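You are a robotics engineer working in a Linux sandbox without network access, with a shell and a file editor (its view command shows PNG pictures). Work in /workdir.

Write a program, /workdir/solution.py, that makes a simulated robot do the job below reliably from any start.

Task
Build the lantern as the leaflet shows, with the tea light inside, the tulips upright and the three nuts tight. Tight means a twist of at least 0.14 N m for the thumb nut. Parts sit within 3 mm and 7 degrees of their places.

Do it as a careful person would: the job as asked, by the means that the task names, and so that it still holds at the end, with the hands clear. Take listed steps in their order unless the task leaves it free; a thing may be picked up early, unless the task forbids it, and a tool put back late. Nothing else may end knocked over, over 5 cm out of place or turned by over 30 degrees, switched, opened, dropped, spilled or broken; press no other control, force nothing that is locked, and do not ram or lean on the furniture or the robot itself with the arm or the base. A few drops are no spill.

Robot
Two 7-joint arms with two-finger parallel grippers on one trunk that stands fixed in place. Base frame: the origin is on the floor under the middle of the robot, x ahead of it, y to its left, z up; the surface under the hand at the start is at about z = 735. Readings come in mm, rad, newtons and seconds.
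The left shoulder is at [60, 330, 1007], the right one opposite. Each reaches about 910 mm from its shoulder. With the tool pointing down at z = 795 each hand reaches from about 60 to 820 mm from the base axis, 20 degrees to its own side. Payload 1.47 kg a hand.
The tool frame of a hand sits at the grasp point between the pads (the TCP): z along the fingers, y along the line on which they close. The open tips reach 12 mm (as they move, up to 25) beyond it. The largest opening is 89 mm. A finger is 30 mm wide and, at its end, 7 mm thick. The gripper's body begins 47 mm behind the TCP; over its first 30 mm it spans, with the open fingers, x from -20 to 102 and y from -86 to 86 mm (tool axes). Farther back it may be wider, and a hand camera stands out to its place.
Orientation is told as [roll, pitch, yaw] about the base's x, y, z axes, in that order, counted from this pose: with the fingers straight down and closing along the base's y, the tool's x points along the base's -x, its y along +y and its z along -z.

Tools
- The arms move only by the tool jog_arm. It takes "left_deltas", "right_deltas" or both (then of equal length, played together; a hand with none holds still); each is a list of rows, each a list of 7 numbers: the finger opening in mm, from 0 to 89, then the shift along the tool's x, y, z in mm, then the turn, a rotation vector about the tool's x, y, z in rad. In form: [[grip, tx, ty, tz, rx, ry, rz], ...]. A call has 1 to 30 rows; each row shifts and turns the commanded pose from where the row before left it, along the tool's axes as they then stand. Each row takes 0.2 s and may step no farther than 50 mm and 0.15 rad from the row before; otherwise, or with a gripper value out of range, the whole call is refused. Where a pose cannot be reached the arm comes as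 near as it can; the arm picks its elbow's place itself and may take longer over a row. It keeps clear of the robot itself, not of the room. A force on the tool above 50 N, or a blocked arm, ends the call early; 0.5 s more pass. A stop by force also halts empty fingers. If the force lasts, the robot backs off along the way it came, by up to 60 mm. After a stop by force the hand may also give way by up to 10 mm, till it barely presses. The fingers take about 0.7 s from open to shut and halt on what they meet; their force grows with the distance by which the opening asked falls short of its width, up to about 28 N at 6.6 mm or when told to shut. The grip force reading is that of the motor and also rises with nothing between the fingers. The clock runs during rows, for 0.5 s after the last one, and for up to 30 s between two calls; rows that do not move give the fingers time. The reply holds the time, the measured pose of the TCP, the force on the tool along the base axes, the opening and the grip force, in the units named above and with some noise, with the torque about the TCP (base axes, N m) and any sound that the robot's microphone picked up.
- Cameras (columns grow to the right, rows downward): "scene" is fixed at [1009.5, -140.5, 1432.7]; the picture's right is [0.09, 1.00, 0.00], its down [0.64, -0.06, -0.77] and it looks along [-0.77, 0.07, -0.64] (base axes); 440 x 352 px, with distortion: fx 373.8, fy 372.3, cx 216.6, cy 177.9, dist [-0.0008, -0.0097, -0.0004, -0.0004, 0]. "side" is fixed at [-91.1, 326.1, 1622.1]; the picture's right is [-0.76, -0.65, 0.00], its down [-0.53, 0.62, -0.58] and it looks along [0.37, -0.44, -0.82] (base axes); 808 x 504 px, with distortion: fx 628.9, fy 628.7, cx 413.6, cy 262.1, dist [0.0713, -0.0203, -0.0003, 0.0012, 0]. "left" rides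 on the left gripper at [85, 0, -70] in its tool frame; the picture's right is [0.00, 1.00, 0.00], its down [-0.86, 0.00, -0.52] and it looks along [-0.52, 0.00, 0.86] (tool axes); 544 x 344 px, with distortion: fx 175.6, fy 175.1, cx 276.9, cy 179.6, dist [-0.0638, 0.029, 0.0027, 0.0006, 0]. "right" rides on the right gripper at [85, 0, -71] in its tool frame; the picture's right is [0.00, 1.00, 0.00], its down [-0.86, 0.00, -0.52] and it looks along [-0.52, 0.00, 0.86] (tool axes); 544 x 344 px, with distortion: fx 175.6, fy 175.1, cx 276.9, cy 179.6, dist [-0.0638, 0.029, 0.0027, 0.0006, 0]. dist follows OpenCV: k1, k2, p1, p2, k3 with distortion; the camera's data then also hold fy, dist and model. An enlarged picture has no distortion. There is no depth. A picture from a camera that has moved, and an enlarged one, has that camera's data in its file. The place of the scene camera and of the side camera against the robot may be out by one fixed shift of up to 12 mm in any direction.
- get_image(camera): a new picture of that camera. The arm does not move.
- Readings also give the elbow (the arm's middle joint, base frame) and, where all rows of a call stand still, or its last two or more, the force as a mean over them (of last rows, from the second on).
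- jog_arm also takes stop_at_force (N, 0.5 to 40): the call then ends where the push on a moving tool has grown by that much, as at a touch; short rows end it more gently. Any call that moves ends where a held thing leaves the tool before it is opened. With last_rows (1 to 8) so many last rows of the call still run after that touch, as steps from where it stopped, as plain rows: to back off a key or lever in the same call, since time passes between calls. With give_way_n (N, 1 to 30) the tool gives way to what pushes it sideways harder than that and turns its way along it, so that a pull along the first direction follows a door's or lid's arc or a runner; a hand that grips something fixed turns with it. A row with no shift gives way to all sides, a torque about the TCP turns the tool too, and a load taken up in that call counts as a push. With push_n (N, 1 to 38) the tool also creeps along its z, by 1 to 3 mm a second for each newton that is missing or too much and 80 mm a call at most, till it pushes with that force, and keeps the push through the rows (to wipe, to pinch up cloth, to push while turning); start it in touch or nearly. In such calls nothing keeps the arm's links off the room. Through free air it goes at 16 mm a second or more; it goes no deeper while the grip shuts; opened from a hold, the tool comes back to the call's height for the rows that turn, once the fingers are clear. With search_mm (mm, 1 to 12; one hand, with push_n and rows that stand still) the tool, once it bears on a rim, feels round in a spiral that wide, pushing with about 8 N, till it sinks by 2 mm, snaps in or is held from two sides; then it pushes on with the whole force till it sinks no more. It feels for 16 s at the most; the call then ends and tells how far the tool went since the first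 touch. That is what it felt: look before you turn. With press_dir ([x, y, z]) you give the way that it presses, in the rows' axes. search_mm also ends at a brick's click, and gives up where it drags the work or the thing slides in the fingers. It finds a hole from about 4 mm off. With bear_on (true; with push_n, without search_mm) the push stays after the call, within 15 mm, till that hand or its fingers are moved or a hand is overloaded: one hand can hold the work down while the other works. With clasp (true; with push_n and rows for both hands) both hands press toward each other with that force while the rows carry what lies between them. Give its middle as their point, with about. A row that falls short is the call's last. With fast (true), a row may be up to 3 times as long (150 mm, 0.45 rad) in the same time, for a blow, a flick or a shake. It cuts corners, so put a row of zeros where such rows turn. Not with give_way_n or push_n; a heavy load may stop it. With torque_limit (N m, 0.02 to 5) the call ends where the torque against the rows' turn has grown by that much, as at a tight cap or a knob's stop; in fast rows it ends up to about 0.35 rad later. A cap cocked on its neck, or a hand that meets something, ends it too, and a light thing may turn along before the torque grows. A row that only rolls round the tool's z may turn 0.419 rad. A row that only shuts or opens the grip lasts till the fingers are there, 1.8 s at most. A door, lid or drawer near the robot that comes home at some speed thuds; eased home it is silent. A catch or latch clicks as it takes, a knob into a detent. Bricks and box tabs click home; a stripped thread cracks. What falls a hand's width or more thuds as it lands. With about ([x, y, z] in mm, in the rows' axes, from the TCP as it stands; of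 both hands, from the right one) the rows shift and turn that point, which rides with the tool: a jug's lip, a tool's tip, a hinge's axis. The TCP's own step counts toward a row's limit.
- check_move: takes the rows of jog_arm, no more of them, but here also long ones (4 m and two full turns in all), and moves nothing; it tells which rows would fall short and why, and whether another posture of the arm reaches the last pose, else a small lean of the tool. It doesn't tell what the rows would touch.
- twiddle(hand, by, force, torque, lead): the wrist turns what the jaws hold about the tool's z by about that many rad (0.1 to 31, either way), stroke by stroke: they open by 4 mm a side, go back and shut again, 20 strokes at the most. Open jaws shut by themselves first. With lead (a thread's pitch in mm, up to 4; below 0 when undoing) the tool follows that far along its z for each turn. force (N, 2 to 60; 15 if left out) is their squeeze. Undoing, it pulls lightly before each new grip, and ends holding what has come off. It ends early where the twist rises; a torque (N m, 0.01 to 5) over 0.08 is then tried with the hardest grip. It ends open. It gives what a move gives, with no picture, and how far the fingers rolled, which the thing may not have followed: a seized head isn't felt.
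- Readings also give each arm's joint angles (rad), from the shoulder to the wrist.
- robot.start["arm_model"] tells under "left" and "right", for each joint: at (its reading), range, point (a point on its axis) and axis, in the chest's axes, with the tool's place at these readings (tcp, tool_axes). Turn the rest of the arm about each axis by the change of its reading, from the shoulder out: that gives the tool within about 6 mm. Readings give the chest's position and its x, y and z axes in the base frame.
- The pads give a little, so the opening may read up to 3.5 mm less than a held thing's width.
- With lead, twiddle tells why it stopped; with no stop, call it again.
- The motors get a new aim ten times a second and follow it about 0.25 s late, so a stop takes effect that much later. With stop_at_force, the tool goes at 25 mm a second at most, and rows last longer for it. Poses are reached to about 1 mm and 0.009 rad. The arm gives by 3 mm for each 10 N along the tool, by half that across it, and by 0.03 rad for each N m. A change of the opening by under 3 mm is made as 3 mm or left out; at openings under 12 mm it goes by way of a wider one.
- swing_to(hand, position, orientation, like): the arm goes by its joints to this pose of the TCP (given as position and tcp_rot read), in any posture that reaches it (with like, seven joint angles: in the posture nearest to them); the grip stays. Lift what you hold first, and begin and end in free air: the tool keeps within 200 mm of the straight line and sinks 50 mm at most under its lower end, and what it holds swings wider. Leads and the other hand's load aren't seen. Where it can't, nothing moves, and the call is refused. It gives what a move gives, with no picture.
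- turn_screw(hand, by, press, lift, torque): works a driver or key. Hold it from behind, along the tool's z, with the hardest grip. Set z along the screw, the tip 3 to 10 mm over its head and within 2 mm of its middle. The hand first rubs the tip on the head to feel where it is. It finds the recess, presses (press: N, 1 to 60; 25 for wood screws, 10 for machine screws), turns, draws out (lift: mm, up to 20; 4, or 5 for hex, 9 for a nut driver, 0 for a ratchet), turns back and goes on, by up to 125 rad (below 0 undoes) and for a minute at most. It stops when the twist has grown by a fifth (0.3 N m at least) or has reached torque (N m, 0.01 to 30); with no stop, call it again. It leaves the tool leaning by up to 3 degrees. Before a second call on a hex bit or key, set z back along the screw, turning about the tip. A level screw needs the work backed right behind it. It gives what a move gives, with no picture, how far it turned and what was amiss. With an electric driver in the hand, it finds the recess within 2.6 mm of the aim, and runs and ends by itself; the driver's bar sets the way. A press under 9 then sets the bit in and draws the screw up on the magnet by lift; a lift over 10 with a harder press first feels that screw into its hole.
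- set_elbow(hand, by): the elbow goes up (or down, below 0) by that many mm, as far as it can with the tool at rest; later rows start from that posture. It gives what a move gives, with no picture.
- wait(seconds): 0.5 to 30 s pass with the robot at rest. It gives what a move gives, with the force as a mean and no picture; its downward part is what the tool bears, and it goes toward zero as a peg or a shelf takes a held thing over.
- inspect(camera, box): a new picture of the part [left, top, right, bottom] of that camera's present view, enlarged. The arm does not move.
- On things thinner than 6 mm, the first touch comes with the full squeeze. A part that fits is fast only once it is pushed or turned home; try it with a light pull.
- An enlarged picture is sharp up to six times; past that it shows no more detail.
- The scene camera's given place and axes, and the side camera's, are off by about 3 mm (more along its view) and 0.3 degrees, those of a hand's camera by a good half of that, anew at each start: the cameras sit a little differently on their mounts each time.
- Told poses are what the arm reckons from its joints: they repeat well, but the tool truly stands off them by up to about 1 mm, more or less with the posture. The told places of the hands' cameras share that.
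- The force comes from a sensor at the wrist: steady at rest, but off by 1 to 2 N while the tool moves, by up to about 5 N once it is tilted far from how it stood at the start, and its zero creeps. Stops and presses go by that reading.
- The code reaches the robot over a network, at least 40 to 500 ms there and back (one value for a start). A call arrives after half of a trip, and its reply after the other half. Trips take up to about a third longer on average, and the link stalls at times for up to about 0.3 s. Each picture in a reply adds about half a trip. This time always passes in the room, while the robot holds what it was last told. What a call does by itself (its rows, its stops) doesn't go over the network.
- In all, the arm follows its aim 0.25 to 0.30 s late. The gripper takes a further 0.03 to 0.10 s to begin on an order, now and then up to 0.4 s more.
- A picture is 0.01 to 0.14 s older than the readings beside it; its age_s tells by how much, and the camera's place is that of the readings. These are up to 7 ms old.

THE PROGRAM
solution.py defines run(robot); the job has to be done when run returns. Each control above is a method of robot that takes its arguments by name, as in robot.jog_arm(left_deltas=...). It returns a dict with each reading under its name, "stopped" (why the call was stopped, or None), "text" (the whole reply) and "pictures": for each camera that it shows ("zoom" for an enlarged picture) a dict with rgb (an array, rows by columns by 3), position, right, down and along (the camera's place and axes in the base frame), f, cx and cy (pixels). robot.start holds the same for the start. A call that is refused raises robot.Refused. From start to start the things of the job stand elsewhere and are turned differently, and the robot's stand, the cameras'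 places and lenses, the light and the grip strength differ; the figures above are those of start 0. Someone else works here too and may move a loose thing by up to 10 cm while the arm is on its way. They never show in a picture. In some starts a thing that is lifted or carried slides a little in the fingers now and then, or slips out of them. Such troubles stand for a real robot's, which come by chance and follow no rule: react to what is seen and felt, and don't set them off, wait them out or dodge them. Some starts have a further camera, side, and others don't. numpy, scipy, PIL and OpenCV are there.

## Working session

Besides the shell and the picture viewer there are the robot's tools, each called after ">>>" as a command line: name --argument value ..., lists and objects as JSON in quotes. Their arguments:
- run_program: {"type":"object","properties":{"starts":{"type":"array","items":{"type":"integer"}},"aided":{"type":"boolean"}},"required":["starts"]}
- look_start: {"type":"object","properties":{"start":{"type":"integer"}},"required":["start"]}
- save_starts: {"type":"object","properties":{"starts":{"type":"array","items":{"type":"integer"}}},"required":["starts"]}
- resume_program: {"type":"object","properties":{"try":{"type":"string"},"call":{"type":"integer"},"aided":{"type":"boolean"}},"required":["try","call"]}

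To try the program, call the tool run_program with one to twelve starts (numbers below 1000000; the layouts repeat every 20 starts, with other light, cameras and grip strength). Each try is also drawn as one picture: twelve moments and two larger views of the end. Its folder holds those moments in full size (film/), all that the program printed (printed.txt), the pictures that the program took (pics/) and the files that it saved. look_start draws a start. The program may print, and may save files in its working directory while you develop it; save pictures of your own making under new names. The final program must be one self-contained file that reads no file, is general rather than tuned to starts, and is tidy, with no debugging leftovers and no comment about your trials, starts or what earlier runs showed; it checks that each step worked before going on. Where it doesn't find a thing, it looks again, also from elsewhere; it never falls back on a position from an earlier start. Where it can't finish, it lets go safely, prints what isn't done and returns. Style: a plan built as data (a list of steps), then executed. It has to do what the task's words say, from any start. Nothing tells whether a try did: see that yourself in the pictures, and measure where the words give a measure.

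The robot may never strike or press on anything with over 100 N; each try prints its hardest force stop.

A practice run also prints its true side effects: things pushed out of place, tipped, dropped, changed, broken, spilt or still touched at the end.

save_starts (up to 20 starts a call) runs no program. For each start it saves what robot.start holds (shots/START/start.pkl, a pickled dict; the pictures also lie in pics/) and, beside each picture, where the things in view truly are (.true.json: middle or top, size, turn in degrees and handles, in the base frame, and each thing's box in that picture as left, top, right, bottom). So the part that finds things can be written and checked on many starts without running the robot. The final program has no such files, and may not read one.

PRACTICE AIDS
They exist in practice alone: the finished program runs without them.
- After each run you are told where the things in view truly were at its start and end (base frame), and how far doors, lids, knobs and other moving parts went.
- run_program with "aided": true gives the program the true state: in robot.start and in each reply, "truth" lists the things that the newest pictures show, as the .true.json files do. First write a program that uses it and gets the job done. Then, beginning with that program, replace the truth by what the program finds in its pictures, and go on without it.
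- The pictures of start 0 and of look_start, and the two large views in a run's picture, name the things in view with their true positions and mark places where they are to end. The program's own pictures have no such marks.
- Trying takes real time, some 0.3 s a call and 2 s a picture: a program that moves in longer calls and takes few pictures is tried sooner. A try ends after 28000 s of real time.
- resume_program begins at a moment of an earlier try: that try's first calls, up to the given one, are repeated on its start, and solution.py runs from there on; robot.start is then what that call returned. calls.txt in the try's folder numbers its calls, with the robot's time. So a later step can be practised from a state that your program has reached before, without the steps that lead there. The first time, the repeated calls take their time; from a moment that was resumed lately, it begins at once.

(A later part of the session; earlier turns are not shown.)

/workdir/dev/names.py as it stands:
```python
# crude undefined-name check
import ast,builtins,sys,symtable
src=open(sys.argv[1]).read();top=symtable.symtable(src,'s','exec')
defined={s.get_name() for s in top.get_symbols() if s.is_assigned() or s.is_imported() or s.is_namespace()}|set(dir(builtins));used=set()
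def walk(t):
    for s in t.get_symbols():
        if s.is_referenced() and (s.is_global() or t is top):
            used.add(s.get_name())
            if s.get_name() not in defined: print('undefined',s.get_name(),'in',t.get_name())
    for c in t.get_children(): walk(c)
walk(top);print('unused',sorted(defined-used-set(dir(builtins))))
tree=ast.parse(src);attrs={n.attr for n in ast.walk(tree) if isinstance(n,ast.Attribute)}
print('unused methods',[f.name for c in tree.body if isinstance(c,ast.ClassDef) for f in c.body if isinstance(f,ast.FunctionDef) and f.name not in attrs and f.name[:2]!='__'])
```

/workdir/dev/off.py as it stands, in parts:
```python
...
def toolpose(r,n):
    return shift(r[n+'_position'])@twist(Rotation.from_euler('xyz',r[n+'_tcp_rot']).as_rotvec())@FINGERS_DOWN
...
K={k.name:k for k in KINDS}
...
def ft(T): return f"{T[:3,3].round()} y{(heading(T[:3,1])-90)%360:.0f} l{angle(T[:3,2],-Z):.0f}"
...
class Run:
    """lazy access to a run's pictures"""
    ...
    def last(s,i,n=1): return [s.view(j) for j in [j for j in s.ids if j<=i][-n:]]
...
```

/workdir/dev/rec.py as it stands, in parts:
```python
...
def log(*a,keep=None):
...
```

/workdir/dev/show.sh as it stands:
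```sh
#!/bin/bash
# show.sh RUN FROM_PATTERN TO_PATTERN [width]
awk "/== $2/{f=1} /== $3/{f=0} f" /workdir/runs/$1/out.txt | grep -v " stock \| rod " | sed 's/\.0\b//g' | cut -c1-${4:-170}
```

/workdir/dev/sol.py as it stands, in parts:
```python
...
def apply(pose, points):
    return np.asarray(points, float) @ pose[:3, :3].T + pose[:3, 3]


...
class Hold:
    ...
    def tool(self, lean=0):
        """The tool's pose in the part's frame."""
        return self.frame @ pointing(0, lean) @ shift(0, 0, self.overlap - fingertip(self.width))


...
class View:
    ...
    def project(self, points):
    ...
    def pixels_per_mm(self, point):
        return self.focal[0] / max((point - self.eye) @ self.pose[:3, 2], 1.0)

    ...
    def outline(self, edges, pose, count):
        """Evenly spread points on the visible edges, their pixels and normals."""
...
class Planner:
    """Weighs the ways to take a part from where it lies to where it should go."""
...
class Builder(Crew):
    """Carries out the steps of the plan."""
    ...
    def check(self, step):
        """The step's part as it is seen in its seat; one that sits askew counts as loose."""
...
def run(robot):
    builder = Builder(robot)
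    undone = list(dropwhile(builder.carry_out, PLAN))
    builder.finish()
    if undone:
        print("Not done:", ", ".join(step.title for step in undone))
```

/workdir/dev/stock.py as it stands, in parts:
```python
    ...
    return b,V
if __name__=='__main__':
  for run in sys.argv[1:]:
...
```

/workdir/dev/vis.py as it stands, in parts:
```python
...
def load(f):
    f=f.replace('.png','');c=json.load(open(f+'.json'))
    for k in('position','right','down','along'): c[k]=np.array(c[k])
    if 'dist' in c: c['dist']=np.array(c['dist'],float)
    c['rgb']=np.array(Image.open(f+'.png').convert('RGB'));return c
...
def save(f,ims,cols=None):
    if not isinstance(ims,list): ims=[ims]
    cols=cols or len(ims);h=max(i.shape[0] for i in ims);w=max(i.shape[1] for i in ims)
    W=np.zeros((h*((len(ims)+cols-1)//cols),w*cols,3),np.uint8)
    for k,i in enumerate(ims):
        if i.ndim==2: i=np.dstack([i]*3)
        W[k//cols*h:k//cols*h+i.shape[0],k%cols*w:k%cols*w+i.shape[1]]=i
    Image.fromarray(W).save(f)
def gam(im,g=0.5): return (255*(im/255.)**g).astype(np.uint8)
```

```bash
cd /workdir
dev/show.sh 016_start11 "nut 1 on" "nut 2 on"; dev/show.sh 016_start11 "nut 1 tight" "nut 2 tight" 420;  dev/show.sh 016_start11 "nut 2 still" "zzz" 420; echo; dev/show.sh 016_start13 "nut 1 on" "nut 2 on"; dev/show.sh 016_start13 "nut 1 tight" "nut 2 tight" 330 | head -5
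```

```text
608 measure nut 0.51 0.96 <[400.7 -319 747.3] tilt3.3@49 yaw-0.5> moved [0.5 0.3 0.7] 
611 pick right <[400.9 -318.7 775.2] yaw210 lean-0/-0> hold 0 40.00 cost 1.54 to <[519.7 109.7 887.5] yaw255 lean-0/0>
613 last look 0.71 0.99 [0.1 0 0.3]
615 grip 20.80 [-0.3 -0.1 -0.7] [-0.7 -0 0.2]
620 in hand 0.75 [1 -0.5 -0.5] [-0 0.1 0] 20.80 
623 lower True [0.3 0.2 1.3] [-0.2 0.1 -0.1]
632 check nut 0.64 0.56 [0.1 0.1 0.6] [-0 -0.4 -0] 
736 == nut 1 tight 1244
743 twiddle <[520.1 110.1 882.6] yaw110 lean0/0> [0.6 0.2 -1.3] 31.40 {'stopped': None, 'clock': 1305, 'fingers rolled': 13.003, 'strokes': 6}
745 twiddle <[520 109.9 881.7] yaw85 lean0/-0> [0.5 -0 -2.2] 30.70 {'stopped': None, 'clock': 1354.4, 'fingers rolled': 13.003, 'strokes': 6}
747 twiddle <[519.2 110.4 882] yaw131 lean-0/-0> [-0.3 0.5 -1.9] 30.10 {'stopped': 'the twist at the wrist rose to the torque asked for', 'clock': 1409.6, 'fingers rolled': 11.397, 'strokes': 7}
756 check nut 0.69 0.61 [0.1 0.2 -0.2] [-0.3 -0.4 -0] 
809 == nut 2 still tight 1797
815 twiddle <[466.1 17 884.2] yaw120 lean0/0> [0.3 0.1 0.3] 32.00 {'stopped': 'the twist at the wrist rose to the torque asked for', 'clock': 1816.7, 'fingers rolled': 0.175, 'strokes': 2}
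824 check nut 0.55 0.47 [0.3 -0.3 -0.8] [0.4 0 0] 
824 == roof 1828
831 measure roof 0.58 1.00 <[543.6 -328.3 744.6] tilt0.2@-79 yaw-0> moved [-0.1 0.8 -0.2] (true [0.4 0.5 3.3] 0)
834 pick right <[543.6 -328.5 806.2] yaw210 lean0/0> hold 0 50.00 cost 0.77 to <[519.7 47.7 908.6] yaw255 lean-0/0>
836 last look 0.48 0.99 [-0.1 -0.1 1.4]
838 grip 29.40 [-0.3 0.1 0.3] [0.1 0.1 -0.5]
843 in hand 0.52 [0.8 -0.7 -2] [0.5 0.1 0] 29.40 (true [-0.1 -0.8 3.7] 0)
846 lower True [0.6 0.4 0.7] [-0.3 -0.4 0.9]
855 check roof 0.78 0.70 [0.1 0.1 0.5] [0.5 -0.1 -0] (true [0.3 0.3 1.9] 0)
856 cpu 137.70

658 measure nut 0.74 0.99 <[282.6 -197.9 748.6] tilt1.6@-162 yaw0.2> moved [1.4 -0.2 1.9] 
661 pick right <[282.4 -197.9 776.5] yaw240 lean0/-0> hold 0 40.00 cost 1.47 to <[469.9 60 887.9] yaw255 lean-0/0>
663 last look 0.72 0.99 [0.1 0.6 0.4]
665 grip 20.50 [-0.6 0.1 0] [0.1 -0.4 0.1]
667 !! heard thud
667 TROUBLE it slipped out of the fingers stopped in row 5 (right hand): the held thing left the tool; the commanded pose is now the measured one <[282.1 -197.5 925.6] ya
677 check nut 0.19 0.11 [-0.6 0.1 0.6] [0 0 -0] 
683 check nut 0.19 0.11 [-0.3 -0.5 0.1] [0 0.1 0] 
683 TROUBLE it is not in its place None <[523.9 -9.7 921.6] yaw330 lean0/0>
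714 measure nut 0.57 0.92 <[262.5 -63.6 734.5] tilt1.3@-57 yaw-0> moved [1.6 1 -0.6] 
717 pick left <[261.4 -63.7 767.6] yaw360 lean-30/0> hold 0 40.00 cost 5.94 to <[469.7 58.9 893.5] yaw45 lean-30/-0>
719 last look 0.47 0.99 [-0.7 -0.2 0.2]
721 floor <[261.6 -64.1 767.2] yaw0 lean-30/0> [-0.1 -0.4 -0.1]
724 grip 19.50 [-1 -1.5 2.2] [0.3 0.9 0.7]
729 in hand 0.44 [-1.9 -0.3 2.6] [-0 0.1 -0] 19.50 
734 lower True [-0.1 0.1 3.7] [0.1 -0.4 0]
736 in hand 0.48 [-0.8 -0.2 1] [-0 0 -0] 19.50 
737 search stopped in row 8 (left hand): it sank and bears again, or is held from two sides; the commanded pose is now the measured one [3.2 2.7 -8] [0.1 -0.9 -0.5]
738 lower False [3.1 2.8 -4.2] [0.3 -0.3 -0.9]
747 check nut 0.37 0.29 [0.3 -0.5 -2.7] [0.1 -0.3 0] 
818 == nut 1 tight 1513
824 twiddle <[469.8 59.8 883.3] yaw207 lean1/0> [-0.1 -0.2 -0.6] 29.40 {'stopped': None, 'clock': 1570.3, 'fingers rolled': 13.003, 'strokes': 6}
826 twiddle <[468.9 60.3 883.9] yaw182 lean-0/-0> [-1 0.3 -0] 29.40 {'stopped': None, 'clock': 1620.4, 'fingers rolled': 13.003, 'strokes': 6}
828 twiddle <[468.5 59.2 882.7] yaw157 lean-0/0> [-1.4 -0.8 -1.2] 29.40 {'stopped': None, 'clock': 1670.2, 'fingers rolled': 13.003, 'strokes': 6}
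830 twiddle <[469.5 59.7 883.1] yaw132 lean-1/-0> [-0.4 -0.3 -0.8] 29.40 {'stopped': None, 'clock': 1720, 'fingers rolled': 13.003, 'strokes': 6}
```

```bash
cd /workdir; cat > dev/strip.py <<'E'
from off import *
def tile(R,i,size=230,overlay=True,which=0):
    w,k=R.K[i];kind=K[k[0]]
    V=R.last(i,2 if w in('measure','check') else 1);v=V[min(which,len(V)-1)]
    pose=k[2] if w=='measure' else v.tool@k[1] if w=='in hand' else k[1]
    c=v.project(apply(pose,kind.middle));h=v.pixels_per_mm(apply(pose,kind.middle))*(kind.size+14);s=size/2/h
    im=cv2.warpAffine(gam(v.rgb,.6),np.array([[s,0,-(c[0]-h)*s],[0,s,-(c[1]-h)*s]]),(size,size),flags=cv2.INTER_AREA)
    if overlay:
        for u in (v.outline(kind.edges,pose,300)[1]-c+h)*s: cv2.circle(im,tuple(np.rint(u).astype(int).tolist()),0,(255,0,255),1)
    cv2.putText(im,f'{R.run[9:]} {i} {w}',(2,12),0,.42,(255,0,0),1);return im
def sheet(ims,f='/tmp/a.png',n=7):
    ims=list(ims)
    while len(ims)%n and len(ims)>n: ims.append(0*ims[0])
    save(f,np.vstack([np.hstack(ims[k:k+n]) for k in range(0,len(ims),n)]))
if __name__=='__main__':
    ims=[]
    for a in sys.argv[1:]:
        run,*rng=a.split(':');R=Run(run)
        for r in rng:
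            lo,hi=(map(int,r.split('-')) if '-' in r else (int(r),)*2)
            ims+=[tile(R,i) for i in R.K if lo<=i<=hi]
    sheet(ims)
E
dev/show.sh 016_start16 "nut 1 on" "nut 1 tight" 150; echo; dev/show.sh 016_start3 "nut 1 on" "zzz" 150 | grep -v "last look\|check nut 0.[012]"
```

```text
815 measure nut 0.63 0.99 <[356.8 -349.5 746.5] tilt2.4@137 yaw0.1> moved [1.7 -0.1 0.2] 
818 pick right <[356.6 -349.3 774.5] yaw210 lean0/-0> hold 0 40.00 cost 1.48 to <[520.8 61.5 887.6] yaw255 lean-0/-0>
820 last look 0.66 1.00 [0 0.7 0.4]
822 grip 20.00 [-0.1 0 0.2] [-0.3 0 -0.1]
827 in hand 0.72 [0.8 0.4 -1.2] [-0 0 0] 20.00 
830 lower True [0 0.5 1.3] [0.3 0.2 0]
839 check nut 0.65 0.57 [-0.1 -0 0.2] [0.2 -0.5 -0] 
845 measure nut 0.61 0.98 <[445.2 -311.5 746.6] tilt1.2@-71 yaw0> moved [1.8 1.2 0.5] 
848 pick right <[445.3 -311.6 774.6] yaw210 lean0/0> hold 0 40.00 cost 0.43 to <[467.2 -31.5 887.6] yaw255 lean-0/-0>
850 last look 0.63 1.00 [-0.1 -0 0.5]
852 grip 19.10 [0.2 -0.2 0.4] [0.2 0.2 -0.1]
857 in hand 0.75 [1.1 0.3 1] [-0.1 0.1 -0.1] 19.10 
860 lower True [0.2 0.7 1.1] [0.3 -0.4 0.4]
869 check nut 0.65 0.57 [0 -0 0] [0.4 -0.1 0] 
875 measure nut 0.54 0.93 <[416.3 -421.8 744.5] tilt89.6@90 yaw-179.6> moved [1 0 -0.2] 
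878 pick right <[416.3 -411.2 767.3] yaw270 lean-30/-0> hold 0 40.00 cost 6.12 to <[394.7 -330.5 775.4] yaw120 lean30/-0>
880 last look 0.40 0.79 [-0.1 -0 0.2]
882 grip 19.10 [0 -0.7 0.4] [0.9 0.1 0.9]
887 rest <[401.8 -342.9 754.7] tilt30@-60 yaw120> tool <[394.6 -329.6 776.9] yaw120 lean30/0> 1.16
897 measure nut 0.56 0.98 <[400.3 -341.1 745.8] tilt2.4@5 yaw-0.1> moved [-2.8 4.4 -8.1] 
900 pick right <[400.5 -341.1 773.8] yaw210 lean0/-0> hold 0 40.00 cost 1.16 to <[574.6 -31.4 887.6] yaw240 lean-0/0>
902 last look 0.42 1.00 [-0.3 -0.5 0.1]
904 grip 19.70 [0 -0.3 0.1] [-0 0.3 0.2]
909 in hand 0.42 [0.4 0.4 -1.5] [0.1 0 -0] 19.70 
914 lower False [-0 0.1 -4.3] [0.2 -0.3 1.2]
923 check nut 0.34 0.26 [-0.3 0.2 -1.1] [0.6 -0.2 -0] 

765 measure nut 0.53 0.98 <[302.4 -264.6 745.5] tilt2.6@178 yaw-0> moved [0.3 0.1 0.2] 
768 pick right <[302.1 -264.6 773.4] yaw225 lean0/-0> hold 0 40.00 cost 1.78 to <[419.3 9.2 885.8] yaw255 lean-0/0>
772 grip 20.70 [0.1 -0.4 0] [0.1 0.3 0.1]
777 in hand 0.73 [1.3 -0.2 -1.3] [-0.1 0.1 0] 20.70 
780 lower True [0.2 -0.3 6.6] [-0.1 -0.8 0]
782 in hand 0.77 [0.2 -0.4 -0.3] [-0 0 0] 20.70 
783 search stopped in row 8 (right hand): it sank and bears again, or is held from two sides; the commanded pose is now the measured one [-0.9 -0.7 1.
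784 lower True [-0.9 -0.7 1.8] [0.5 -0.2 0.1]
786 in hand 0.77 [-0.1 0.2 -0.2] [-0 0 0] 20.70 
787 search stopped in row 8 (right hand): it sank and bears again, or is held from two sides; the commanded pose is now the measured one [-0.8 -1 1.9]
788 lower True [-0.8 -0.9 1.9] [-0.2 -0.2 0.1]
790 in hand 0.72 [0.2 0.2 -0.2] [0 0.1 0] 20.70 
791 search stopped in row 8 (right hand): it sank and bears again, or is held from two sides; the commanded pose is now the measured one [-1.3 -0.5 1.
794 in hand 0.63 [-0.5 -0.2 0.4] [0.1 -0.2 0] 20.70 
797 lower True [-0.2 0.1 6.2] [-0.5 -0.3 -0.1]
799 in hand 0.66 [0.4 -0 -0.6] [-0 -0.1 0] 20.70 
800 search stopped in row 8 (right hand): it sank and bears again, or is held from two sides; the commanded pose is now the measured one [-1.1 -0.2 1.
801 lower True [-1.1 -0.2 1.9] [0.1 0.3 0.3]
803 in hand 0.73 [0.1 0.1 0.3] [-0 -0 0] 20.70 
818 check nut 0.35 0.20 [-0.9 -1.3 4.7] [-0.3 0.1 -0] 
818 TROUBLE it sits askew None <[514.1 -4.4 922.1] yaw330 lean0/-0>
862 measure nut 0.64 0.80 <[418.2 7.3 858.7] tilt2.4@-99 yaw-152.8> moved [-0.1 0.2 0.1] 
866 pick left <[418.1 7.1 886.6] yaw102 lean-0/0> hold 0 40.00 cost 0.84 to <[419.6 9.4 888.1] yaw105 lean0/0>
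870 grip 19.60 [0 0.1 0] [-0.2 0.3 0.5]
875 in hand 0.64 [0.4 0.6 -0.6] [-0.1 0 0] 19.60 
878 lower True [0.3 -0.8 5.6] [-0.5 -0.1 0.1]
880 in hand 0.63 [0.3 -0 -0.4] [0.1 0.1 -0] 19.60 
881 search stopped in row 8 (left hand): it sank and bears again, or is held from two sides; the commanded pose is now the measured one [-2 -1.9 -0.1]
882 lower True [-2 -1.9 -0.1] [-0.4 -0.5 0.1]
891 check nut 0.37 0.22 [-1 -1 3.7] [0.6 0 0] 
898 measure nut 0.45 0.99 <[247.4 -258.7 745.6] tilt3.4@-150 yaw-0.6> moved [0.2 -0 0.3] 
901 pick right <[246.8 -259.1 775.9] yaw209 lean-15/-0> hold 0 40.00 cost 3.39 to <[366 -84.4 888] yaw270 lean-15/0>
905 grip 19.20 [0 -0.7 -0.7] [0.5 -0.2 0.1]
910 in hand 0.80 [0.1 -0.7 -0.4] [-0 -0 0] 19.20 
913 lower True [0.3 0 7.2] [0.1 -0.6 0.1]
915 in hand 0.82 [1.1 0.2 -0.7] [-0 0.1 -0] 19.20 
916 search stopped in row 8 (right hand): it sank and bears again, or is held from two sides; the commanded pose is now the measured one [-2.4 -0.3 1]
917 lower True [-2.4 -0.3 1] [0.1 -0.8 0.1]
932 TROUBLE it is not in its place None <[330.4 -166.9 927.3] yaw270 lean0/0>
976 measure nut 0.60 0.81 <[364.3 -85.8 858] tilt2.5@-115 yaw-0> moved [0.3 0.2 -0.2] 
980 pick left <[364.2 -86 885.9] yaw90 lean-0/0> hold 0 40.00 cost 1.19 to <[365.9 -83.6 888.1] yaw90 lean0/-0>
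984 grip 19.20 [-0.3 -0.2 -0.3] [-0.3 0.2 -0.2]
989 in hand 0.74 [-0.4 0.1 -1.3] [-0 0.1 -0] 19.20 
992 lower True [0.4 -0.6 5.5] [-0.4 0.1 -0.1]
994 in hand 0.73 [0.3 0.2 -0.3] [0 0.1 0] 19.20 
995 search stopped in row 8 (left hand): it sank and bears again, or is held from two sides; the commanded pose is now the measured one [-2.3 -2 -0.7]
996 lower True [-2.3 -2 -0.7] [-0.6 -0.5 0]
1011 check nut 0.39 0.31 [-0.5 -1.4 2.9] [-0.1 -0.9 -0] 
1018 measure nut 0.50 0.98 <[326.8 -322.2 747] tilt2.1@61 yaw-0.1> moved [-0.1 -0.2 1.1] 
1021 pick right <[327 -322 774.9] yaw210 lean-0/-0> hold 0 40.00 cost 1.60 to <[473.4 -83.6 885.8] yaw240 lean-0/0>
1025 grip 20.70 [0.1 -0.1 -0.1] [0.1 0.3 0.7]
1030 in hand 0.75 [1 -0.3 0.1] [0 0 -0] 20.70 
1033 lower True [0.6 0.2 7.9] [0.1 -0.1 0.3]
1035 in hand 0.76 [0.3 0.3 -0.4] [0 0 0] 20.70 
1036 search stopped in row 8 (right hand): it sank and bears again, or is held from two sides; the commanded pose is now the measured one [-1.7 -0.6 1
1037 lower True [-1.8 -0.6 1.8] [0.5 -0.1 0.4]
1039 in hand 0.72 [-0.5 -0.1 0.4] [-0 0.1 0] 20.70 
1054 TROUBLE it is not in its place None <[384.2 -94.5 927.2] yaw210 lean0/0>
1098 measure nut 0.48 0.83 <[470.4 -85.4 857.1] tilt2@35 yaw-0> moved [-0.5 0.1 -1.5] 
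1101 pick right <[470.6 -85.3 885.1] yaw270 lean0/-0> hold 0 40.00 cost 1.65 to <[473.4 -83.6 885.8] yaw285 lean-0/-0>
1105 grip 19.60 [2.8 -0.5 1.9] [0.2 -0.3 0.7]
1110 in hand 0.68 [0.7 -0.8 -1.9] [-0 -0 -0.1] 19.60 
1113 lower True [0.4 0.1 7.8] [-0.1 -0.2 0.2]
1115 in hand 0.65 [0 0 0.3] [0 -0 -0] 19.60 
1116 search stopped in row 8 (right hand): it sank and bears again, or is held from two sides; the commanded pose is now the measured one [-3.2 -1.9 0
1117 lower True [-3.2 -1.9 0.9] [0.2 -0.2 0.6]
1132 TROUBLE it is not in its place None <[384 -94.4 927.1] yaw210 lean-0/0>
1176 measure nut 0.50 0.88 <[471.4 -86.4 858.4] tilt4.5@171 yaw-62> moved [0.1 0 -0.6] 
1179 pick right <[470.9 -86.3 886.3] yaw208 lean0/-0> hold 0 40.00 cost 1.50 to <[473.4 -83.6 885.8] yaw195 lean-0/0>
1183 grip 20.70 [-0.5 0.8 0.6] [-0 0.5 -0.3]
1188 in hand 0.68 [0.9 0.6 -0.9] [-0 0.1 0] 20.70 
1191 lower True [0.5 0.1 8] [-0.1 0 0.5]
1193 in hand 0.75 [-0.3 0 0.2] [-0 0 0] 20.40 
1194 search stopped in row 8 (right hand): it sank and bears again, or is held from two sides; the commanded pose is now the measured one [-2.2 -2.4 1
1195 lower True [-2.2 -2.4 1.1] [0.4 -0.1 0.6]
1210 TROUBLE it is not in its place None <[383.2 -94.6 927.2] yaw210 lean-0/0>
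1288 measure nut 0.57 0.81 <[470.3 -86.6 858.5] tilt2.7@57 yaw0.3> moved [-1.4 0.1 -9.6] 
1292 pick left <[470.4 -86.3 886.4] yaw90 lean-0/0> hold 0 40.00 cost 1.72 to <[473.3 -83.6 888.1] yaw105 lean0/0>
1296 grip 20.10 [1 -0.3 -0.3] [-0.3 0.9 0.1]
1297 TROUBLE it slipped out of the fingers stopped in row 4 (left hand): the held thing left the tool; the commanded pose is now the measured one <[47
1375 measure nut 0.62 0.87 <[470.6 -85.3 859.6] tilt1.9@-24 yaw133.7> moved [0.8 0.3 -9.4] 
1379 pick right <[470.8 -85.4 887.6] yaw314 lean0/0> hold 0 40.00 cost 1.88 to <[473.4 -83.6 885.8] yaw330 lean-0/-0>
1383 grip 19.60 [1.5 0.5 0] [0.1 -0.5 0]
1384 TROUBLE it slipped out of the fingers stopped in row 4 (right hand): the held thing left the tool; the commanded pose is now the measured one <[4
1415 measure nut 0.38 0.60 <[181.6 -63.7 723.1] tilt79.7@-0 yaw-152.9> moved [-6.3 -21.6 -22] 
1456 measure nut 0.04 0.00 <[502.6 -150.2 757.5] tilt58.9@-161 yaw-1.1> moved [11.4 10.2 8.2] 
1456 TROUBLE no nut is to be seen where the fingers can get at it None <[400 -97.8 927.2] yaw180 lean-0/0>
1500 measure nut 0.62 0.88 <[470.8 -86.2 858.2] tilt2.1@-150 yaw0> moved [-0.1 0.4 -0.4] 
1504 pick left <[470.6 -86.3 886.2] yaw135 lean-0/-0> hold 0 40.00 cost 2.18 to <[473.3 -83.6 888.1] yaw60 lean0/-0>
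1508 grip 19.60 [0.4 1.2 -0.5] [-0.2 0.4 -0.3]
1509 TROUBLE it slipped out of the fingers stopped in row 4 (left hand): the held thing left the tool; the commanded pose is now the measured one <[47
1514 cpu 884.62
```

```bash
cd /workdir; timeout 200 dev/py dev/strip.py 016_start16:845-923 016_start13:658-663:714-747 016_start13:750-818
```

```text
(no output)
```

View /tmp/a.png

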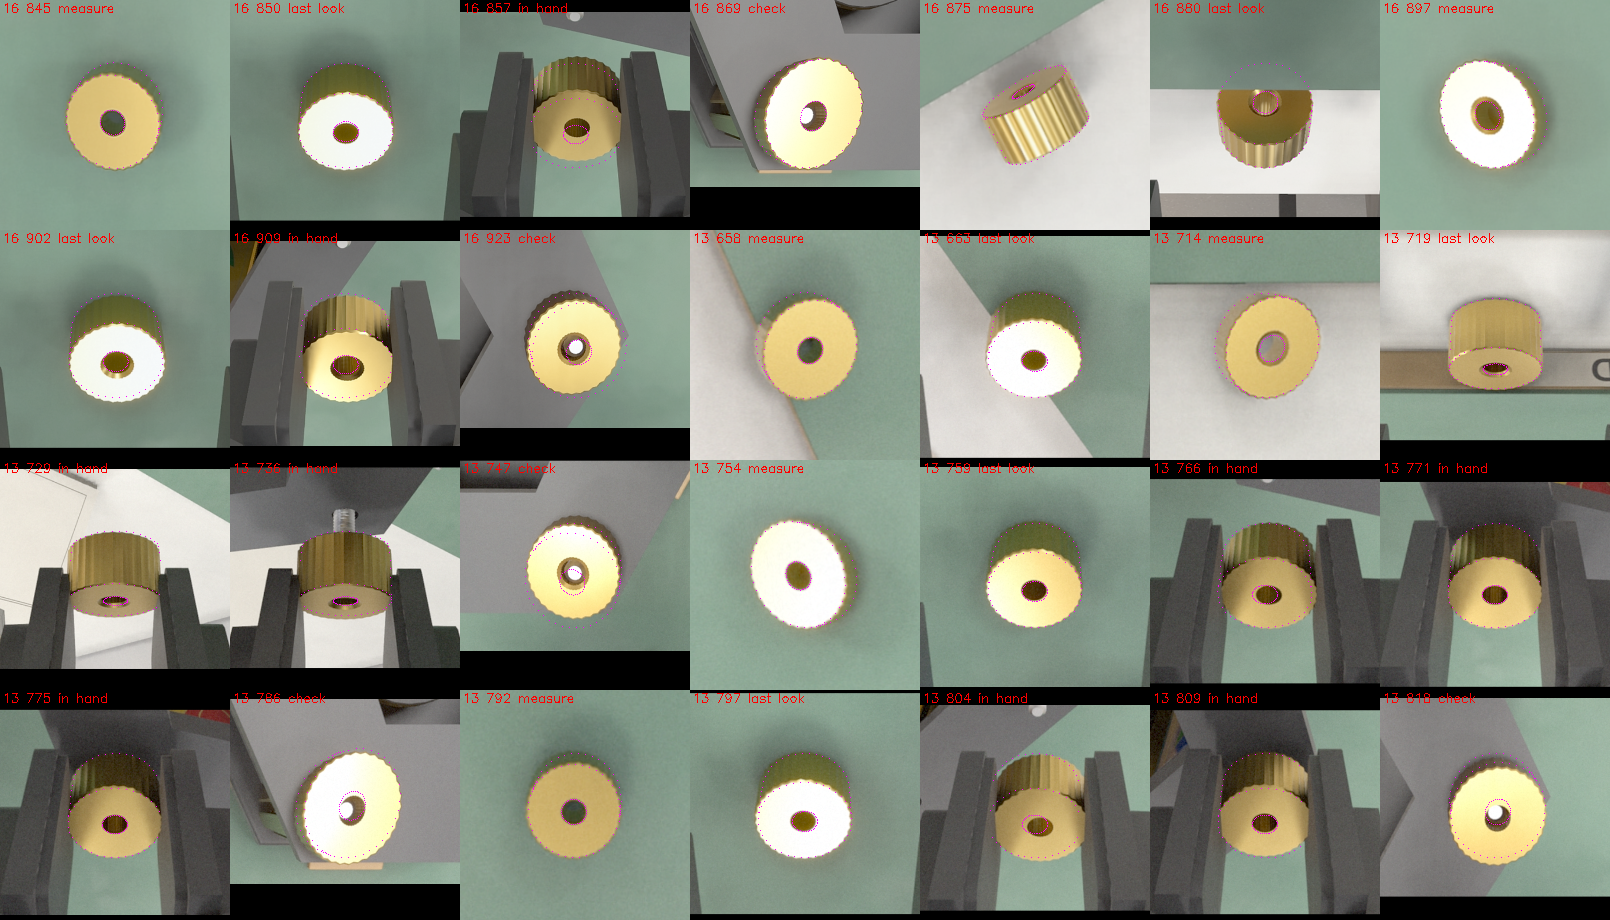

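```bash
cd /workdir; S='s/stopped in row . (.* hand): //; s/; the commanded pose is now the measured one//; s/it sank and bears again, or is held from two sides/sank/'; sed -i "s/sed 's/sed 's\/stopped in row [0-9]* ([a-z]* hand): \/\/; s\/; the commanded pose is now the measured one\/\/; s\/it sank and bears again, or is held from two sides\/sank\/; s/" dev/show.sh; cat dev/show.sh; grep -c "lower False" runs/016*/out.txt | tr '\n' ' '; dev/show.sh 016_start28 "yellow panel 2" "nut 1" 200 | grep -v "last look"; echo; dev/show.sh 016_start3 "top ring" "nut 1" 200 | grep -v "last look"; cat > dev/stops.py <<'E'
from off import *
for run in sys.argv[1:]:
    L=pickle.load(open(f'/workdir/runs/{run}/log.pkl','rb'))
    for i,(c,kw,r) in enumerate(L):
        if isinstance(r,dict) and r.get('stopped') and not any(k in r['stopped'] for k in('sank','torque','left the tool')) and ('stop_at_force' not in kw or '50' in r['stopped']):
            h=kw.get('hand') or ('left' if 'left_deltas' in kw else 'right')
            last=next(x[2] for x in L[i-1::-1] if isinstance(x[2],dict) and 'left_position' in x[2])
            print(run[4:],i,c,h,{k:v for k,v in kw.items() if k in('push_n','search_mm','stop_at_force')},ft(toolpose(last,h)),'->',ft(toolpose(r,h)),r['stopped'][:200])
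E
dev/py dev/stops.py $(cd runs; ls -d 016*)
```

```text
#!/bin/bash
# show.sh RUN FROM_PATTERN TO_PATTERN [width]
awk "/== $2/{f=1} /== $3/{f=0} f" /workdir/runs/$1/out.txt | grep -v " stock \| rod " | sed 's/stopped in row [0-9]* ([a-z]* hand): //; s/; the commanded pose is now the measured one//; s/it sank and bears again, or is held from two sides/sank/; s/\.0\b//g' | cut -c1-${4:-170}
runs/016_start11/out.txt:0 runs/016_start12/out.txt:0 runs/016_start13/out.txt:1 runs/016_start14/out.txt:0 runs/016_start15/out.txt:1 runs/016_start16/out.txt:1 runs/016_start18/out.txt:0 runs/016_start19/out.txt:0 runs/016_start28/out.txt:1 runs/016_start3/out.txt:0 runs/016_start6/out.txt:0 runs/016_start9/out.txt:1 498 == yellow panel 2 821
504 measure yellow panel 0.55 0.96 <[357.7 427.7 746.2] tilt1@34 yaw89.7> moved [1.1 -0.4 0.9] (true [-2.5 -0.2 0.3] 2)
507 pick left <[358.5 428.2 813.7] yaw90 lean-0/0> hold 0 22.00 cost 1.54 to <[443.9 51.2 833.6] yaw150 lean0/0>
509 grip 1.90 [-3.3 0.6 2.3] [0.2 -1.7 -0.3]
514 in hand 0.83 [0.3 -0.4 -0.1] [-0.3 0.4 -0.2] 1.90 (true [-0 1.3 0.5] 0)
518 lower True [0.5 0.1 0.2] [0.8 0.3 0.6]
528 check yellow panel 0.93 0.85 [0.8 0.4 0.4] [-0.1 0.1 -0.2] (true [0.1 0.8 0.4] 0)
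528 == yellow panel 3 871
534 measure yellow panel 0.59 0.96 <[421.1 347.9 746.1] tilt2@6 yaw89.5> moved [6 -1.2 1.8] (true [-2 -0.1 0.4] 2)
537 pick left <[423 348.1 813.6] yaw89 lean-0/0> hold 0 22.00 cost 1.30 to <[524.4 97.7 833.6] yaw90 lean0/-0>
539 grip 2.60 [-2.1 0 1.5] [-0.1 -1.6 -0.1]
544 in hand 0.84 [-0.4 -0.1 -0.2] [-0.4 -0.2 0.3] 1.90 (true [-0.3 0.7 2] 0)
548 lower False [1 -0.1 -0.6] [0.1 0.9 3.8]
558 check yellow panel 0.62 0.31 [-0.1 0.2 3] [0.2 0.3 -0.3] (true [0.6 0.3 0.4] 0)
558 TROUBLE it sits askew None <[532.4 171.4 920.6] yaw120 lean-0/0>
562 == yellow panel 3 933
589 measure yellow panel 0.45 0.95 <[524.9 98.8 766.5] tilt0.1@-65 yaw90> moved [-6.3 0.9 22] (true [0.1 -0.7 0] 0)
595 measure yellow panel 0.45 0.95 <[524.8 97.9 766.2] tilt0.2@83 yaw89.9> moved [-0.1 -0.6 -0.2] (true [0.2 -0 0.3] 0)
599 pick left <[524.8 98 833.7] yaw90 lean-0/0> hold 0 22.00 cost 3.10 to <[524.4 97.7 833.6] yaw90 lean0/-0>
601 grip 1.90 [0.9 0.5 0.2] [-0 0.5 0.4]
606 in hand 0.46 [-0.7 -1 23.8] [0.2 -0.1 0.7] 1.90 (true [-0.6 -6.1 -12.7] 1)
609 lower True [0.1 1.7 16.4] [1.4 2.7 -0.8]
611 in hand 0.43 [-1.1 1.2 19.5] [0.1 -0 -1.1] 1.90 (true [-0.5 -6.2 11] 1)
620 check yellow panel 0.56 0.18 [-0 -0.2 3.3] [0.2 0.3 -1.2] (true [0.6 -3.7 0.4] 0)
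620 TROUBLE it sits askew None <[533 170.7 921.3] yaw120 lean-0/0>
624 == yellow panel 3 1038
651 measure yellow panel 0.51 0.95 <[525.2 94.3 766.5] tilt0@40 yaw89> moved [-4.6 -0.6 20.9] (true [-0.2 -0.3 -0] 0)
657 measure yellow panel 0.45 0.94 <[524.8 92.9 767] tilt0.1@69 yaw89> moved [-0.4 -1.4 0.4] (true [0.1 1 -0.5] 0)
660 pick right <[524.9 93 834.4] yaw269 lean0/-0> hold 0 22.00 cost 4.14 to <[523.9 98.4 833] yaw270 lean-0/0>
662 grip 1.90 [-0.8 -0.1 0.5] [-0.3 -0.1 0.2]
667 in hand 0.73 [0.2 1.1 9.5] [0.1 -0.2 -0.9] 1.90 (true [0.4 -3.7 -16.3] 2)
671 lower True [0.6 0.6 8.8] [-0.6 1.1 1]
673 in hand 0.54 [1.2 1.2 2.3] [-0 0.5 0.3] 1.90 (true [-0.5 -4.8 -6.8] 1)
674 search sank [0.7 0.1 6] [-0.4 1.2 0.5]
684 check yellow panel 0.55 0.47 [0.3 -1.3 -1.6] [-0 -0.3 0.5] (true [1.1 -5.4 1] 0)
684 == top ring 1142
690 measure ring 0.67 0.99 <[480.9 -98.9 746.7] tilt0.2@-11 yaw30.1> moved [0.3 -0.4 -1] (true [0.1 -0.1 0.2] 0)
693 pick right <[428.9 -99 773.1] yaw270 lean0/0> hold 1 48.00 cost 0.71 to <[418.2 98.2 872.2] yaw270 lean-0/0>
697 grip 27.50 [-0.4 0 0.4] [-0.2 -0.4 -0.5]
702 in hand 0.87 [0.3 0.6 -0.1] [-0 0 -0.1] 27.50 (true [0.5 0.4 0.3] 0)
705 lower True [0.5 -0 19.8] [-0.3 -0.1 -1.3]
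707 in hand 0.86 [-0 0.2 -0.1] [0 -0.1 -0] 27.50 (true [-0.7 -0.3 0.2] 0)
708 search sank [0.8 -4.2 0.8] [0.1 0.3 -1.1]
709 lower True [1.1 -3.7 1] [-0.4 -0.2 -1.7]
718 check ring 0.41 0.33 [0.8 -0.4 0.6] [-0.1 0.1 -0.4] (true [0.8 -3.3 1] 0)

584 == top ring 1075
591 measure ring 0.79 0.99 <[428.3 -249.4 745.8] tilt0.2@3 yaw30.1> moved [-0.8 -1.2 0.4] (true [0.7 1.4 1.1] 0)
594 pick right <[402.4 -294.5 772.6] yaw150 lean-0/-0> hold 0 48.00 cost 0.73 to <[445.7 -97.8 871] yaw210 lean-0/0>
598 grip 27.50 [-0.8 -0.3 0.2] [0.1 0.5 -0.1]
601 !! heard thud
601 TROUBLE it slipped out of the fingers stopped (right hand): the held thing left the tool <[423.5 -242.9 930.2] yaw167 lean-0/-1>
611 check ring 0.19 0.11 [0.2 -0.2 -1.1] [-0.2 0.2 -0.4] 
617 check ring 0.22 0.14 [0.3 -0.3 0.8] [0.2 -0.8 -0.1] 
617 TROUBLE it is not in its place None <[403.9 17.8 1021.2] yaw150 lean-0/0>
621 == top ring 1135
649 measure ring 0.85 1.00 <[434.9 -214.9 745.7] tilt0.3@42 yaw40.2> moved [-0.5 0.3 -0.1] (true [1.1 0.9 1.3] 0)
652 pick right <[417.3 -263.8 772.6] yaw160 lean-0/-0> hold 0 48.00 cost 0.70 to <[471.6 -52.6 871.2] yaw270 lean-0/0>
656 grip 27.50 [-0.2 0 0] [0.1 0 0.2]
661 in hand 0.79 [-0.8 -0.5 -0.5] [0.2 -0 -0.2] 27.50 (true [0.3 0.1 1.5] 0)
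664 lower True [0.9 0.3 20.6] [-0.2 0 -1.7]
666 in hand 0.81 [0.4 0 -0.5] [0 0.1 0.1] 27.50 (true [-0.5 1.5 1.1] 0)
667 search sank [-2.2 -1.1 3.7] [0.4 -0.3 -2.4]
668 lower True [-1.6 -0.7 3.7] [-0.2 -0.5 -2.3]
670 in hand 0.74 [-0 -0 0.1] [0.3 -0.2 0] 27.50 (true [1 0.5 1.1] 2)
671 search None [-1.7 -2.7 2.2] [-4.7 -2.9 10.1]
672 lower True [-1.7 -2.6 2.2] [0.4 1.1 0]
674 in hand 0.76 [0.5 -0.1 0.7] [-1.8 -0.2 0.3] 28.10 (true [1 1.4 0.5] 0)
684 check ring 0.28 0.20 [-1 -0.1 -1.1] [-0.8 -2.4 -0.6] (true [-0.6 -1.2 2.7] 0)
690 check ring 0.27 0.11 [-0.7 -1 4] [-0.6 -0.7 -0.3] (true [-0.6 -1.2 2.7] 0)
690 TROUBLE it is not in its place None <[480.2 -110.8 1021.4] yaw270 lean0/-0>
694 == top ring 1275
734 measure ring 0.73 0.82 <[418.4 -55.1 845.6] tilt0.1@-103 yaw-90.1> moved [0.1 0.2 0] (true [0.6 1.1 1.4] 0)
738 pick left <[366.4 -55 871.9] yaw90 lean-0/0> hold 0 48.00 cost 0.21 to <[367.6 -52.6 872.9] yaw90 lean0/-0>
742 grip 27.50 [0.1 -0.7 0.3] [-0.2 0.1 -0.3]
747 in hand 0.87 [0 0.5 -0.8] [0.2 -0 0.2] 27.50 (true [-0.5 0.3 1.8] 0)
748 TROUBLE it slipped out of the fingers None <[369.5 -54.4 901] yaw90 lean1/-0>
758 check ring 0.39 0.31 [-1.2 0.3 -0.5] [0.1 -0 -0.2] (true [-0.6 -1.4 0.3] 0)
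start19 278 jog_arm right {'push_n': 6, 'search_mm': 4} [521. -51. 827.] y210 l0 -> [521. -52. 827.] y212 l0 stopped in row 8 (right hand): the force on the tool passed its limit at 50 N (the readings are from after the stop); the commanded pose is now the measured one
start19 658 jog_arm left {'stop_at_force': 5} [520. -51. 834.] y90 l0 -> [520. -51. 825.] y90 l0 stopped in row 6 (left hand): the force on the tool passed its limit at 50 N (the readings are from after the stop); the commanded pose is now the measured one
start28 137 jog_arm left {'stop_at_force': 5} [470.  97. 835.] y90 l0 -> [471.  98. 826.] y90 l0 stopped in row 6 (left hand): the force on the tool passed its limit at 50 N (the readings are from after the stop); the commanded pose is now the measured one
start3 436 jog_arm left {'stop_at_force': 5} [447. -98. 920.] y30 l0 -> [452. -96. 882.] y30 l1 stopped in row 18 (left hand): the force on the tool passed its limit at 50 N (the readings are from after the stop); the commanded pose is now the measured one
```

```bash
cd /workdir; dev/show.sh 016_start28 "cup on" "tea light" 180 | grep -v "last look"; echo; dev/show.sh 016_start19 "cup on" "tea light" 180 | grep -v "last look" | awk 'NR<24 || /TROUBLE|==/' ; dev/show.sh 016_start19 "cup on" "tea light" 180 | tail -5; echo; awk '$1>425 && $1<452' runs/016_start3/out.txt | cut -c1-180; grep calib runs/016_start19/out.txt
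```

```text
116 == cup on the pedestal 146
122 measure cup 0.46 0.90 <[290.3 -60.7 746.5] tilt1.4@43 yaw89.4> moved [0.5 -0.5 -0.7] (true [-0.4 0.6 0.5] 0)
125 pick left <[290.4 -60.6 773.6] yaw89 lean-0/0> hold 0 65.80 cost 1.44 to <[470.7 97.7 825.7] yaw90 lean0/-0>
129 grip 44.80 [0.6 0.3 0.1] [0.2 0.1 -0]
134 in hand 0.59 [-0.4 -0.6 -0] [0.1 -0 -0] 44.80 (true [0.3 0.8 0.4] 0)
137 lower True [0.4 0.4 0.8] [-1.4 1.3 2.5]
147 check cup 0.59 0.51 [0.3 -0.1 0.2] [-0.5 -0.4 0] (true [-0.7 0.3 0.4] 0)

116 == cup on the pedestal 126
122 measure cup 0.45 0.90 <[366.2 -203.8 745.8] tilt0.4@-53 yaw0> moved [3.2 1.1 0.2] (true [-3.3 -0.2 1.2] 0)
125 pick right <[366.3 -203.8 772.9] yaw240 lean0/0> hold 0 65.80 cost 2.53 to <[522.1 -51.2 824.2] yaw270 lean0/-0>
129 grip 45.60 [-0.3 -0.3 0.3] [0.2 0.4 0.3]
134 in hand 0.64 [-0.4 1.3 -1] [-0 -0.1 0] 45.60 (true [-0.5 -2.4 1.6] 0)
137 lower True [0.8 -0.1 3.1] [-0.1 -0.2 0.9]
139 in hand 0.58 [-0.7 -0 0.3] [-0 -0 -0] 45.60 (true [-2.9 -0.8 -0.2] 0)
140 search sank [-0 -1.5 2.9] [-0.5 -0.3 1.4]
141 lower True [-0 -1.6 2.9] [-0.3 -0.3 1.1]
143 in hand 0.43 [-0.5 0.1 0.9] [0 0.3 0] 45.60 (true [-2.1 -0.2 0] 3)
144 search None [-1.1 2 2.4] [0.5 -0.8 5.9]
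145 lower True [-1.2 1.9 2.5] [1.5 -0.7 0.6]
147 in hand 0.23 [-1.6 2 4] [-0.3 -0.1 0.1] 44.90 (true [-4.9 2.4 2.4] 5)
148 search None [-0.7 1.7 2.5] [-0.5 1.2 5]
151 in hand 0.51 [1.4 -0.4 -1.3] [0.2 -0 0] 45.20 (true [-2.7 2 2.1] 1)
154 lower True [0.8 0.2 3.2] [0 -0.1 0.4]
156 in hand 0.53 [1.6 0.3 -0.8] [0.1 -0.1 0] 45.20 (true [-2 1 0.7] 1)
157 search None [-0.5 -9.2 4.8] [1.6 0.5 5.8]
158 lower True [-1.5 -10 5] [0.4 0.1 1]
160 in hand 0.51 [0.2 0.1 -0.2] [-0.3 -0.1 -0.1] 44.90 (true [-3.6 -0.8 -0.1] 1)
161 search None [4.4 -17.5 5.2] [-0.1 -1.5 5.9]
162 lower True [3.7 -17.8 5.4] [-0.4 -0.3 0.6]
164 in hand 0.28 [-1.7 1 1.9] [-0 0 0] 44.90 (true [-3.8 -0 -0.5] 1)
202 TROUBLE the arm fell short None <[518 -76.2 917.3] yaw270 lean0/0>
226 TROUBLE it is not in its place None <[517.7 -145.5 922.4] yaw300 lean0/-0>
230 == cup on the pedestal 435
467 TROUBLE it does not go down into its place None <[529.1 -51.1 917.7] yaw211 lean1/1>
491 TROUBLE it is not in its place None <[518.5 -145.5 921.8] yaw300 lean0/-0>
495 == cup on the pedestal 1194
586 TROUBLE the arm fell short None <[509 -60.9 917.9] yaw332 lean1/0>
610 TROUBLE it is not in its place None <[518.5 -145.7 922.3] yaw300 lean-0/0>
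614 == cup on the pedestal 1488
648 last look 0.21 0.96 [-0.2 -0.3 0.1]
650 grip 45.60 [-0.3 0.3 0.6] [-0.1 -0.9 -0.1]
655 in hand 0.60 [0.8 -0.7 -1.4] [-0 0 -0] 45.60 (true [0.3 -0.5 1.5] 0)
658 lower True [0.4 -0.3 0.9] [-0.4 0.7 1.1]
668 check cup 0.70 0.62 [-0 0 -0.2] [-0.1 0.2 -0] (true [-0.5 -0.5 0.1] 0)

426 pick left <[391.6 277.5 813.8] yaw90 lean-0/-0> hold 0 22.00 cost 1.89 to <[446.5 -99.1 833.7] yaw30 lean0/-0>
428 grip 2.00 [-2.3 0.0 0.4] [0.2 -0.7 0.7]
433 in hand 0.93 [-0.2 -0.2 0.1] [-0.2 -0.0 0.4] 2.00 (true [0.9 1.9 0.7] 0)
436 lower True [6.2 2.5 47.7] [2.9 1.2 0.4]
438 in hand 0.34 [-0.5 0.8 3.3] [-0.2 -0.0 -0.4] 2.00 (true [-8.1 -3.1 31.6] 5)
439 search stopped in row 8 (left hand): it sank and bears again, or is held from two sides; the commanded pose is now the measured one [7.2 2.4 34.3] [-0.2 0.2 1.0]
440 lower True [7.5 2.0 34.4] [-0.3 0.4 0.5]
442 in hand 0.35 [-1.1 0.4 6.0] [0.2 -0.0 0.4] 2.00 (true [-7.3 -2.6 35.9] 7)
443 search None [9.1 3.1 28.0] [-1.1 -1.7 4.2]
52 calib right [-0.5 -2.2 2.7] [-1.4 1.5 -4.5] <[522.1 -51.2 745.1] tilt0.0@-52 yaw90.1> [0.1 0.3 0.2 0.1 0.1 0.0]
95 calib left [2.2 0.4 1.0] [2.0 -0.8 2.1] <[520.5 -51.5 746.9] tilt0.0@-52 yaw90.0> [0.0 0.1 0.1 0.1 0.0 0.1]
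```

```bash
cd /workdir; cat > dev/firstgo.py <<'E'
import re,sys,glob,numpy as np
np.set_printoptions(precision=1,suppress=True)
vec=lambda l:[np.array(x.split(),float) for x in re.findall(r'\[(.*?)\]',l)]
tot={}
for d in sorted(glob.glob(f'/workdir/runs/{sys.argv[1]}*')):
    H={'left':[],'right':[]};miss=[];state=0;cal={}
    for l in open(d+'/out.txt'):
        w=l.split()
        if w[1]=='calib': cal[w[2]]=vec(l)[2]
        if w[1]=='==': title=w[2] if w[2] not in('blue','yellow') else 'panel'
        if w[1]=='pick': h=w[2];state=1;yaw=re.findall(r'yaw(\d+)',l)[-1]
        if w[1]=='in' and state==1: H[h].append(vec(l)[0]);state=2
        if w[1]=='lower' and state==2:
            state=0;bad=vec(l)[0][2]>1.8;tot.setdefault(title,[]).append(bad)
            if bad: miss.append(f'{title}:{h[0]}{yaw}:{vec(l)[0][2]:.0f}')
    print(d[-7:],*[f"{h[0]} {np.median(v,0)}" for h,v in H.items() if v],'r-l',cal['right']-cal['left'],*miss)
print({k:f'{sum(v)}/{len(v)}' for k,v in tot.items()})
E
python3 dev/firstgo.py 016
```

```text
start11 l [-0.2  0.4  0.3] r [ 0.6 -0.7 -0.6] r-l [ 0.2 -0.2 -0.4] post:l90:89 post:l90:89 panel:l90:2
start12 l [-0.2  0.5 -0.2] r [ 1.  -1.1 -0.9] r-l [-0.7  0.  -0.1] post:l90:89 post:l90:89 panel:l150:80
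start13 l [-0.6 -0.3  0.4] r [ 0.2  0.7 -1.3] r-l [-0.5  0.3 -0.3] post:l90:89 post:l90:89 panel:l30:22 panel:l150:78 nut:l45:4 nut:r255:2 nut:r255:2
start14 l [-0.1 -0.3 -0.1] r [ 0.8  0.5 -0.6] r-l [ 0.2  0.  -1. ] top:r270:6
start15 l [-0.1 -0.3  0. ] r [ 0.2  0.3 -0.6] r-l [0.  0.1 1.7] tea:r270:2 nut:r255:2
start16 l [ 0.  -0.3  0.4] r [-0.2  0.4 -0.5] r-l [ 0.9  0.6 -0.2] cup:r270:2 post:l90:88
start18 l [-0.7  0.6  0.2] r [ 0.6 -0.6 -1.2] r-l [-0.4  1.1  0.5] cup:r270:3 post:l90:102 post:r270:104 post:r270:63 top:r210:20
start19 l [-0.1 -0.6 -0.3] r [ 0.4  1.  -0.8] r-l [ 1.6  0.3 -1.8] cup:r270:3 cup:r210:3 cup:r330:3 post:l90:90 post:r270:91 top:r210:2 top:r270:21 nut:r255:8 nut:l105:6 nut:r210:13 nut:r300:12 nut:r165:12 nut:r240:8
start28 l [ 0.  -0.5 -0.1] r [ 0.2  1.  -0.1] r-l [-0.5  0.6 -0.6] post:l150:90 post:l90:90 panel:l90:16 panel:r270:9 top:r270:20 nut:r270:7
_start3 l [-0.4  0.3  0. ] r [ 0.8 -0.4 -0.5] r-l [ 0.  -0.2 -2.4] post:l90:87 post:r210:92 panel:l30:48 panel:l150:80 panel:l150:81 panel:l90:80 top:r270:21 nut:r255:7 nut:l105:6 nut:r270:7 nut:l90:6 nut:r240:8 nut:r285:8 nut:r195:8
_start6 l [0.1 0.2 0.1] r [ 0.8  0.  -0.7] r-l [ 0.5  0.2 -0.1]
_start9 l [ 0.1 -0.1 -0.2] r [ 0.5  0.2 -0.3] r-l [-0.1  0.6 -1.7] panel:l150:3
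{'cup': '5/14', 'tea': '1/12', 'post': '16/72', 'panel': '11/73', 'top': '6/13', 'nut': '18/41', 'roof': '0/7'}
```

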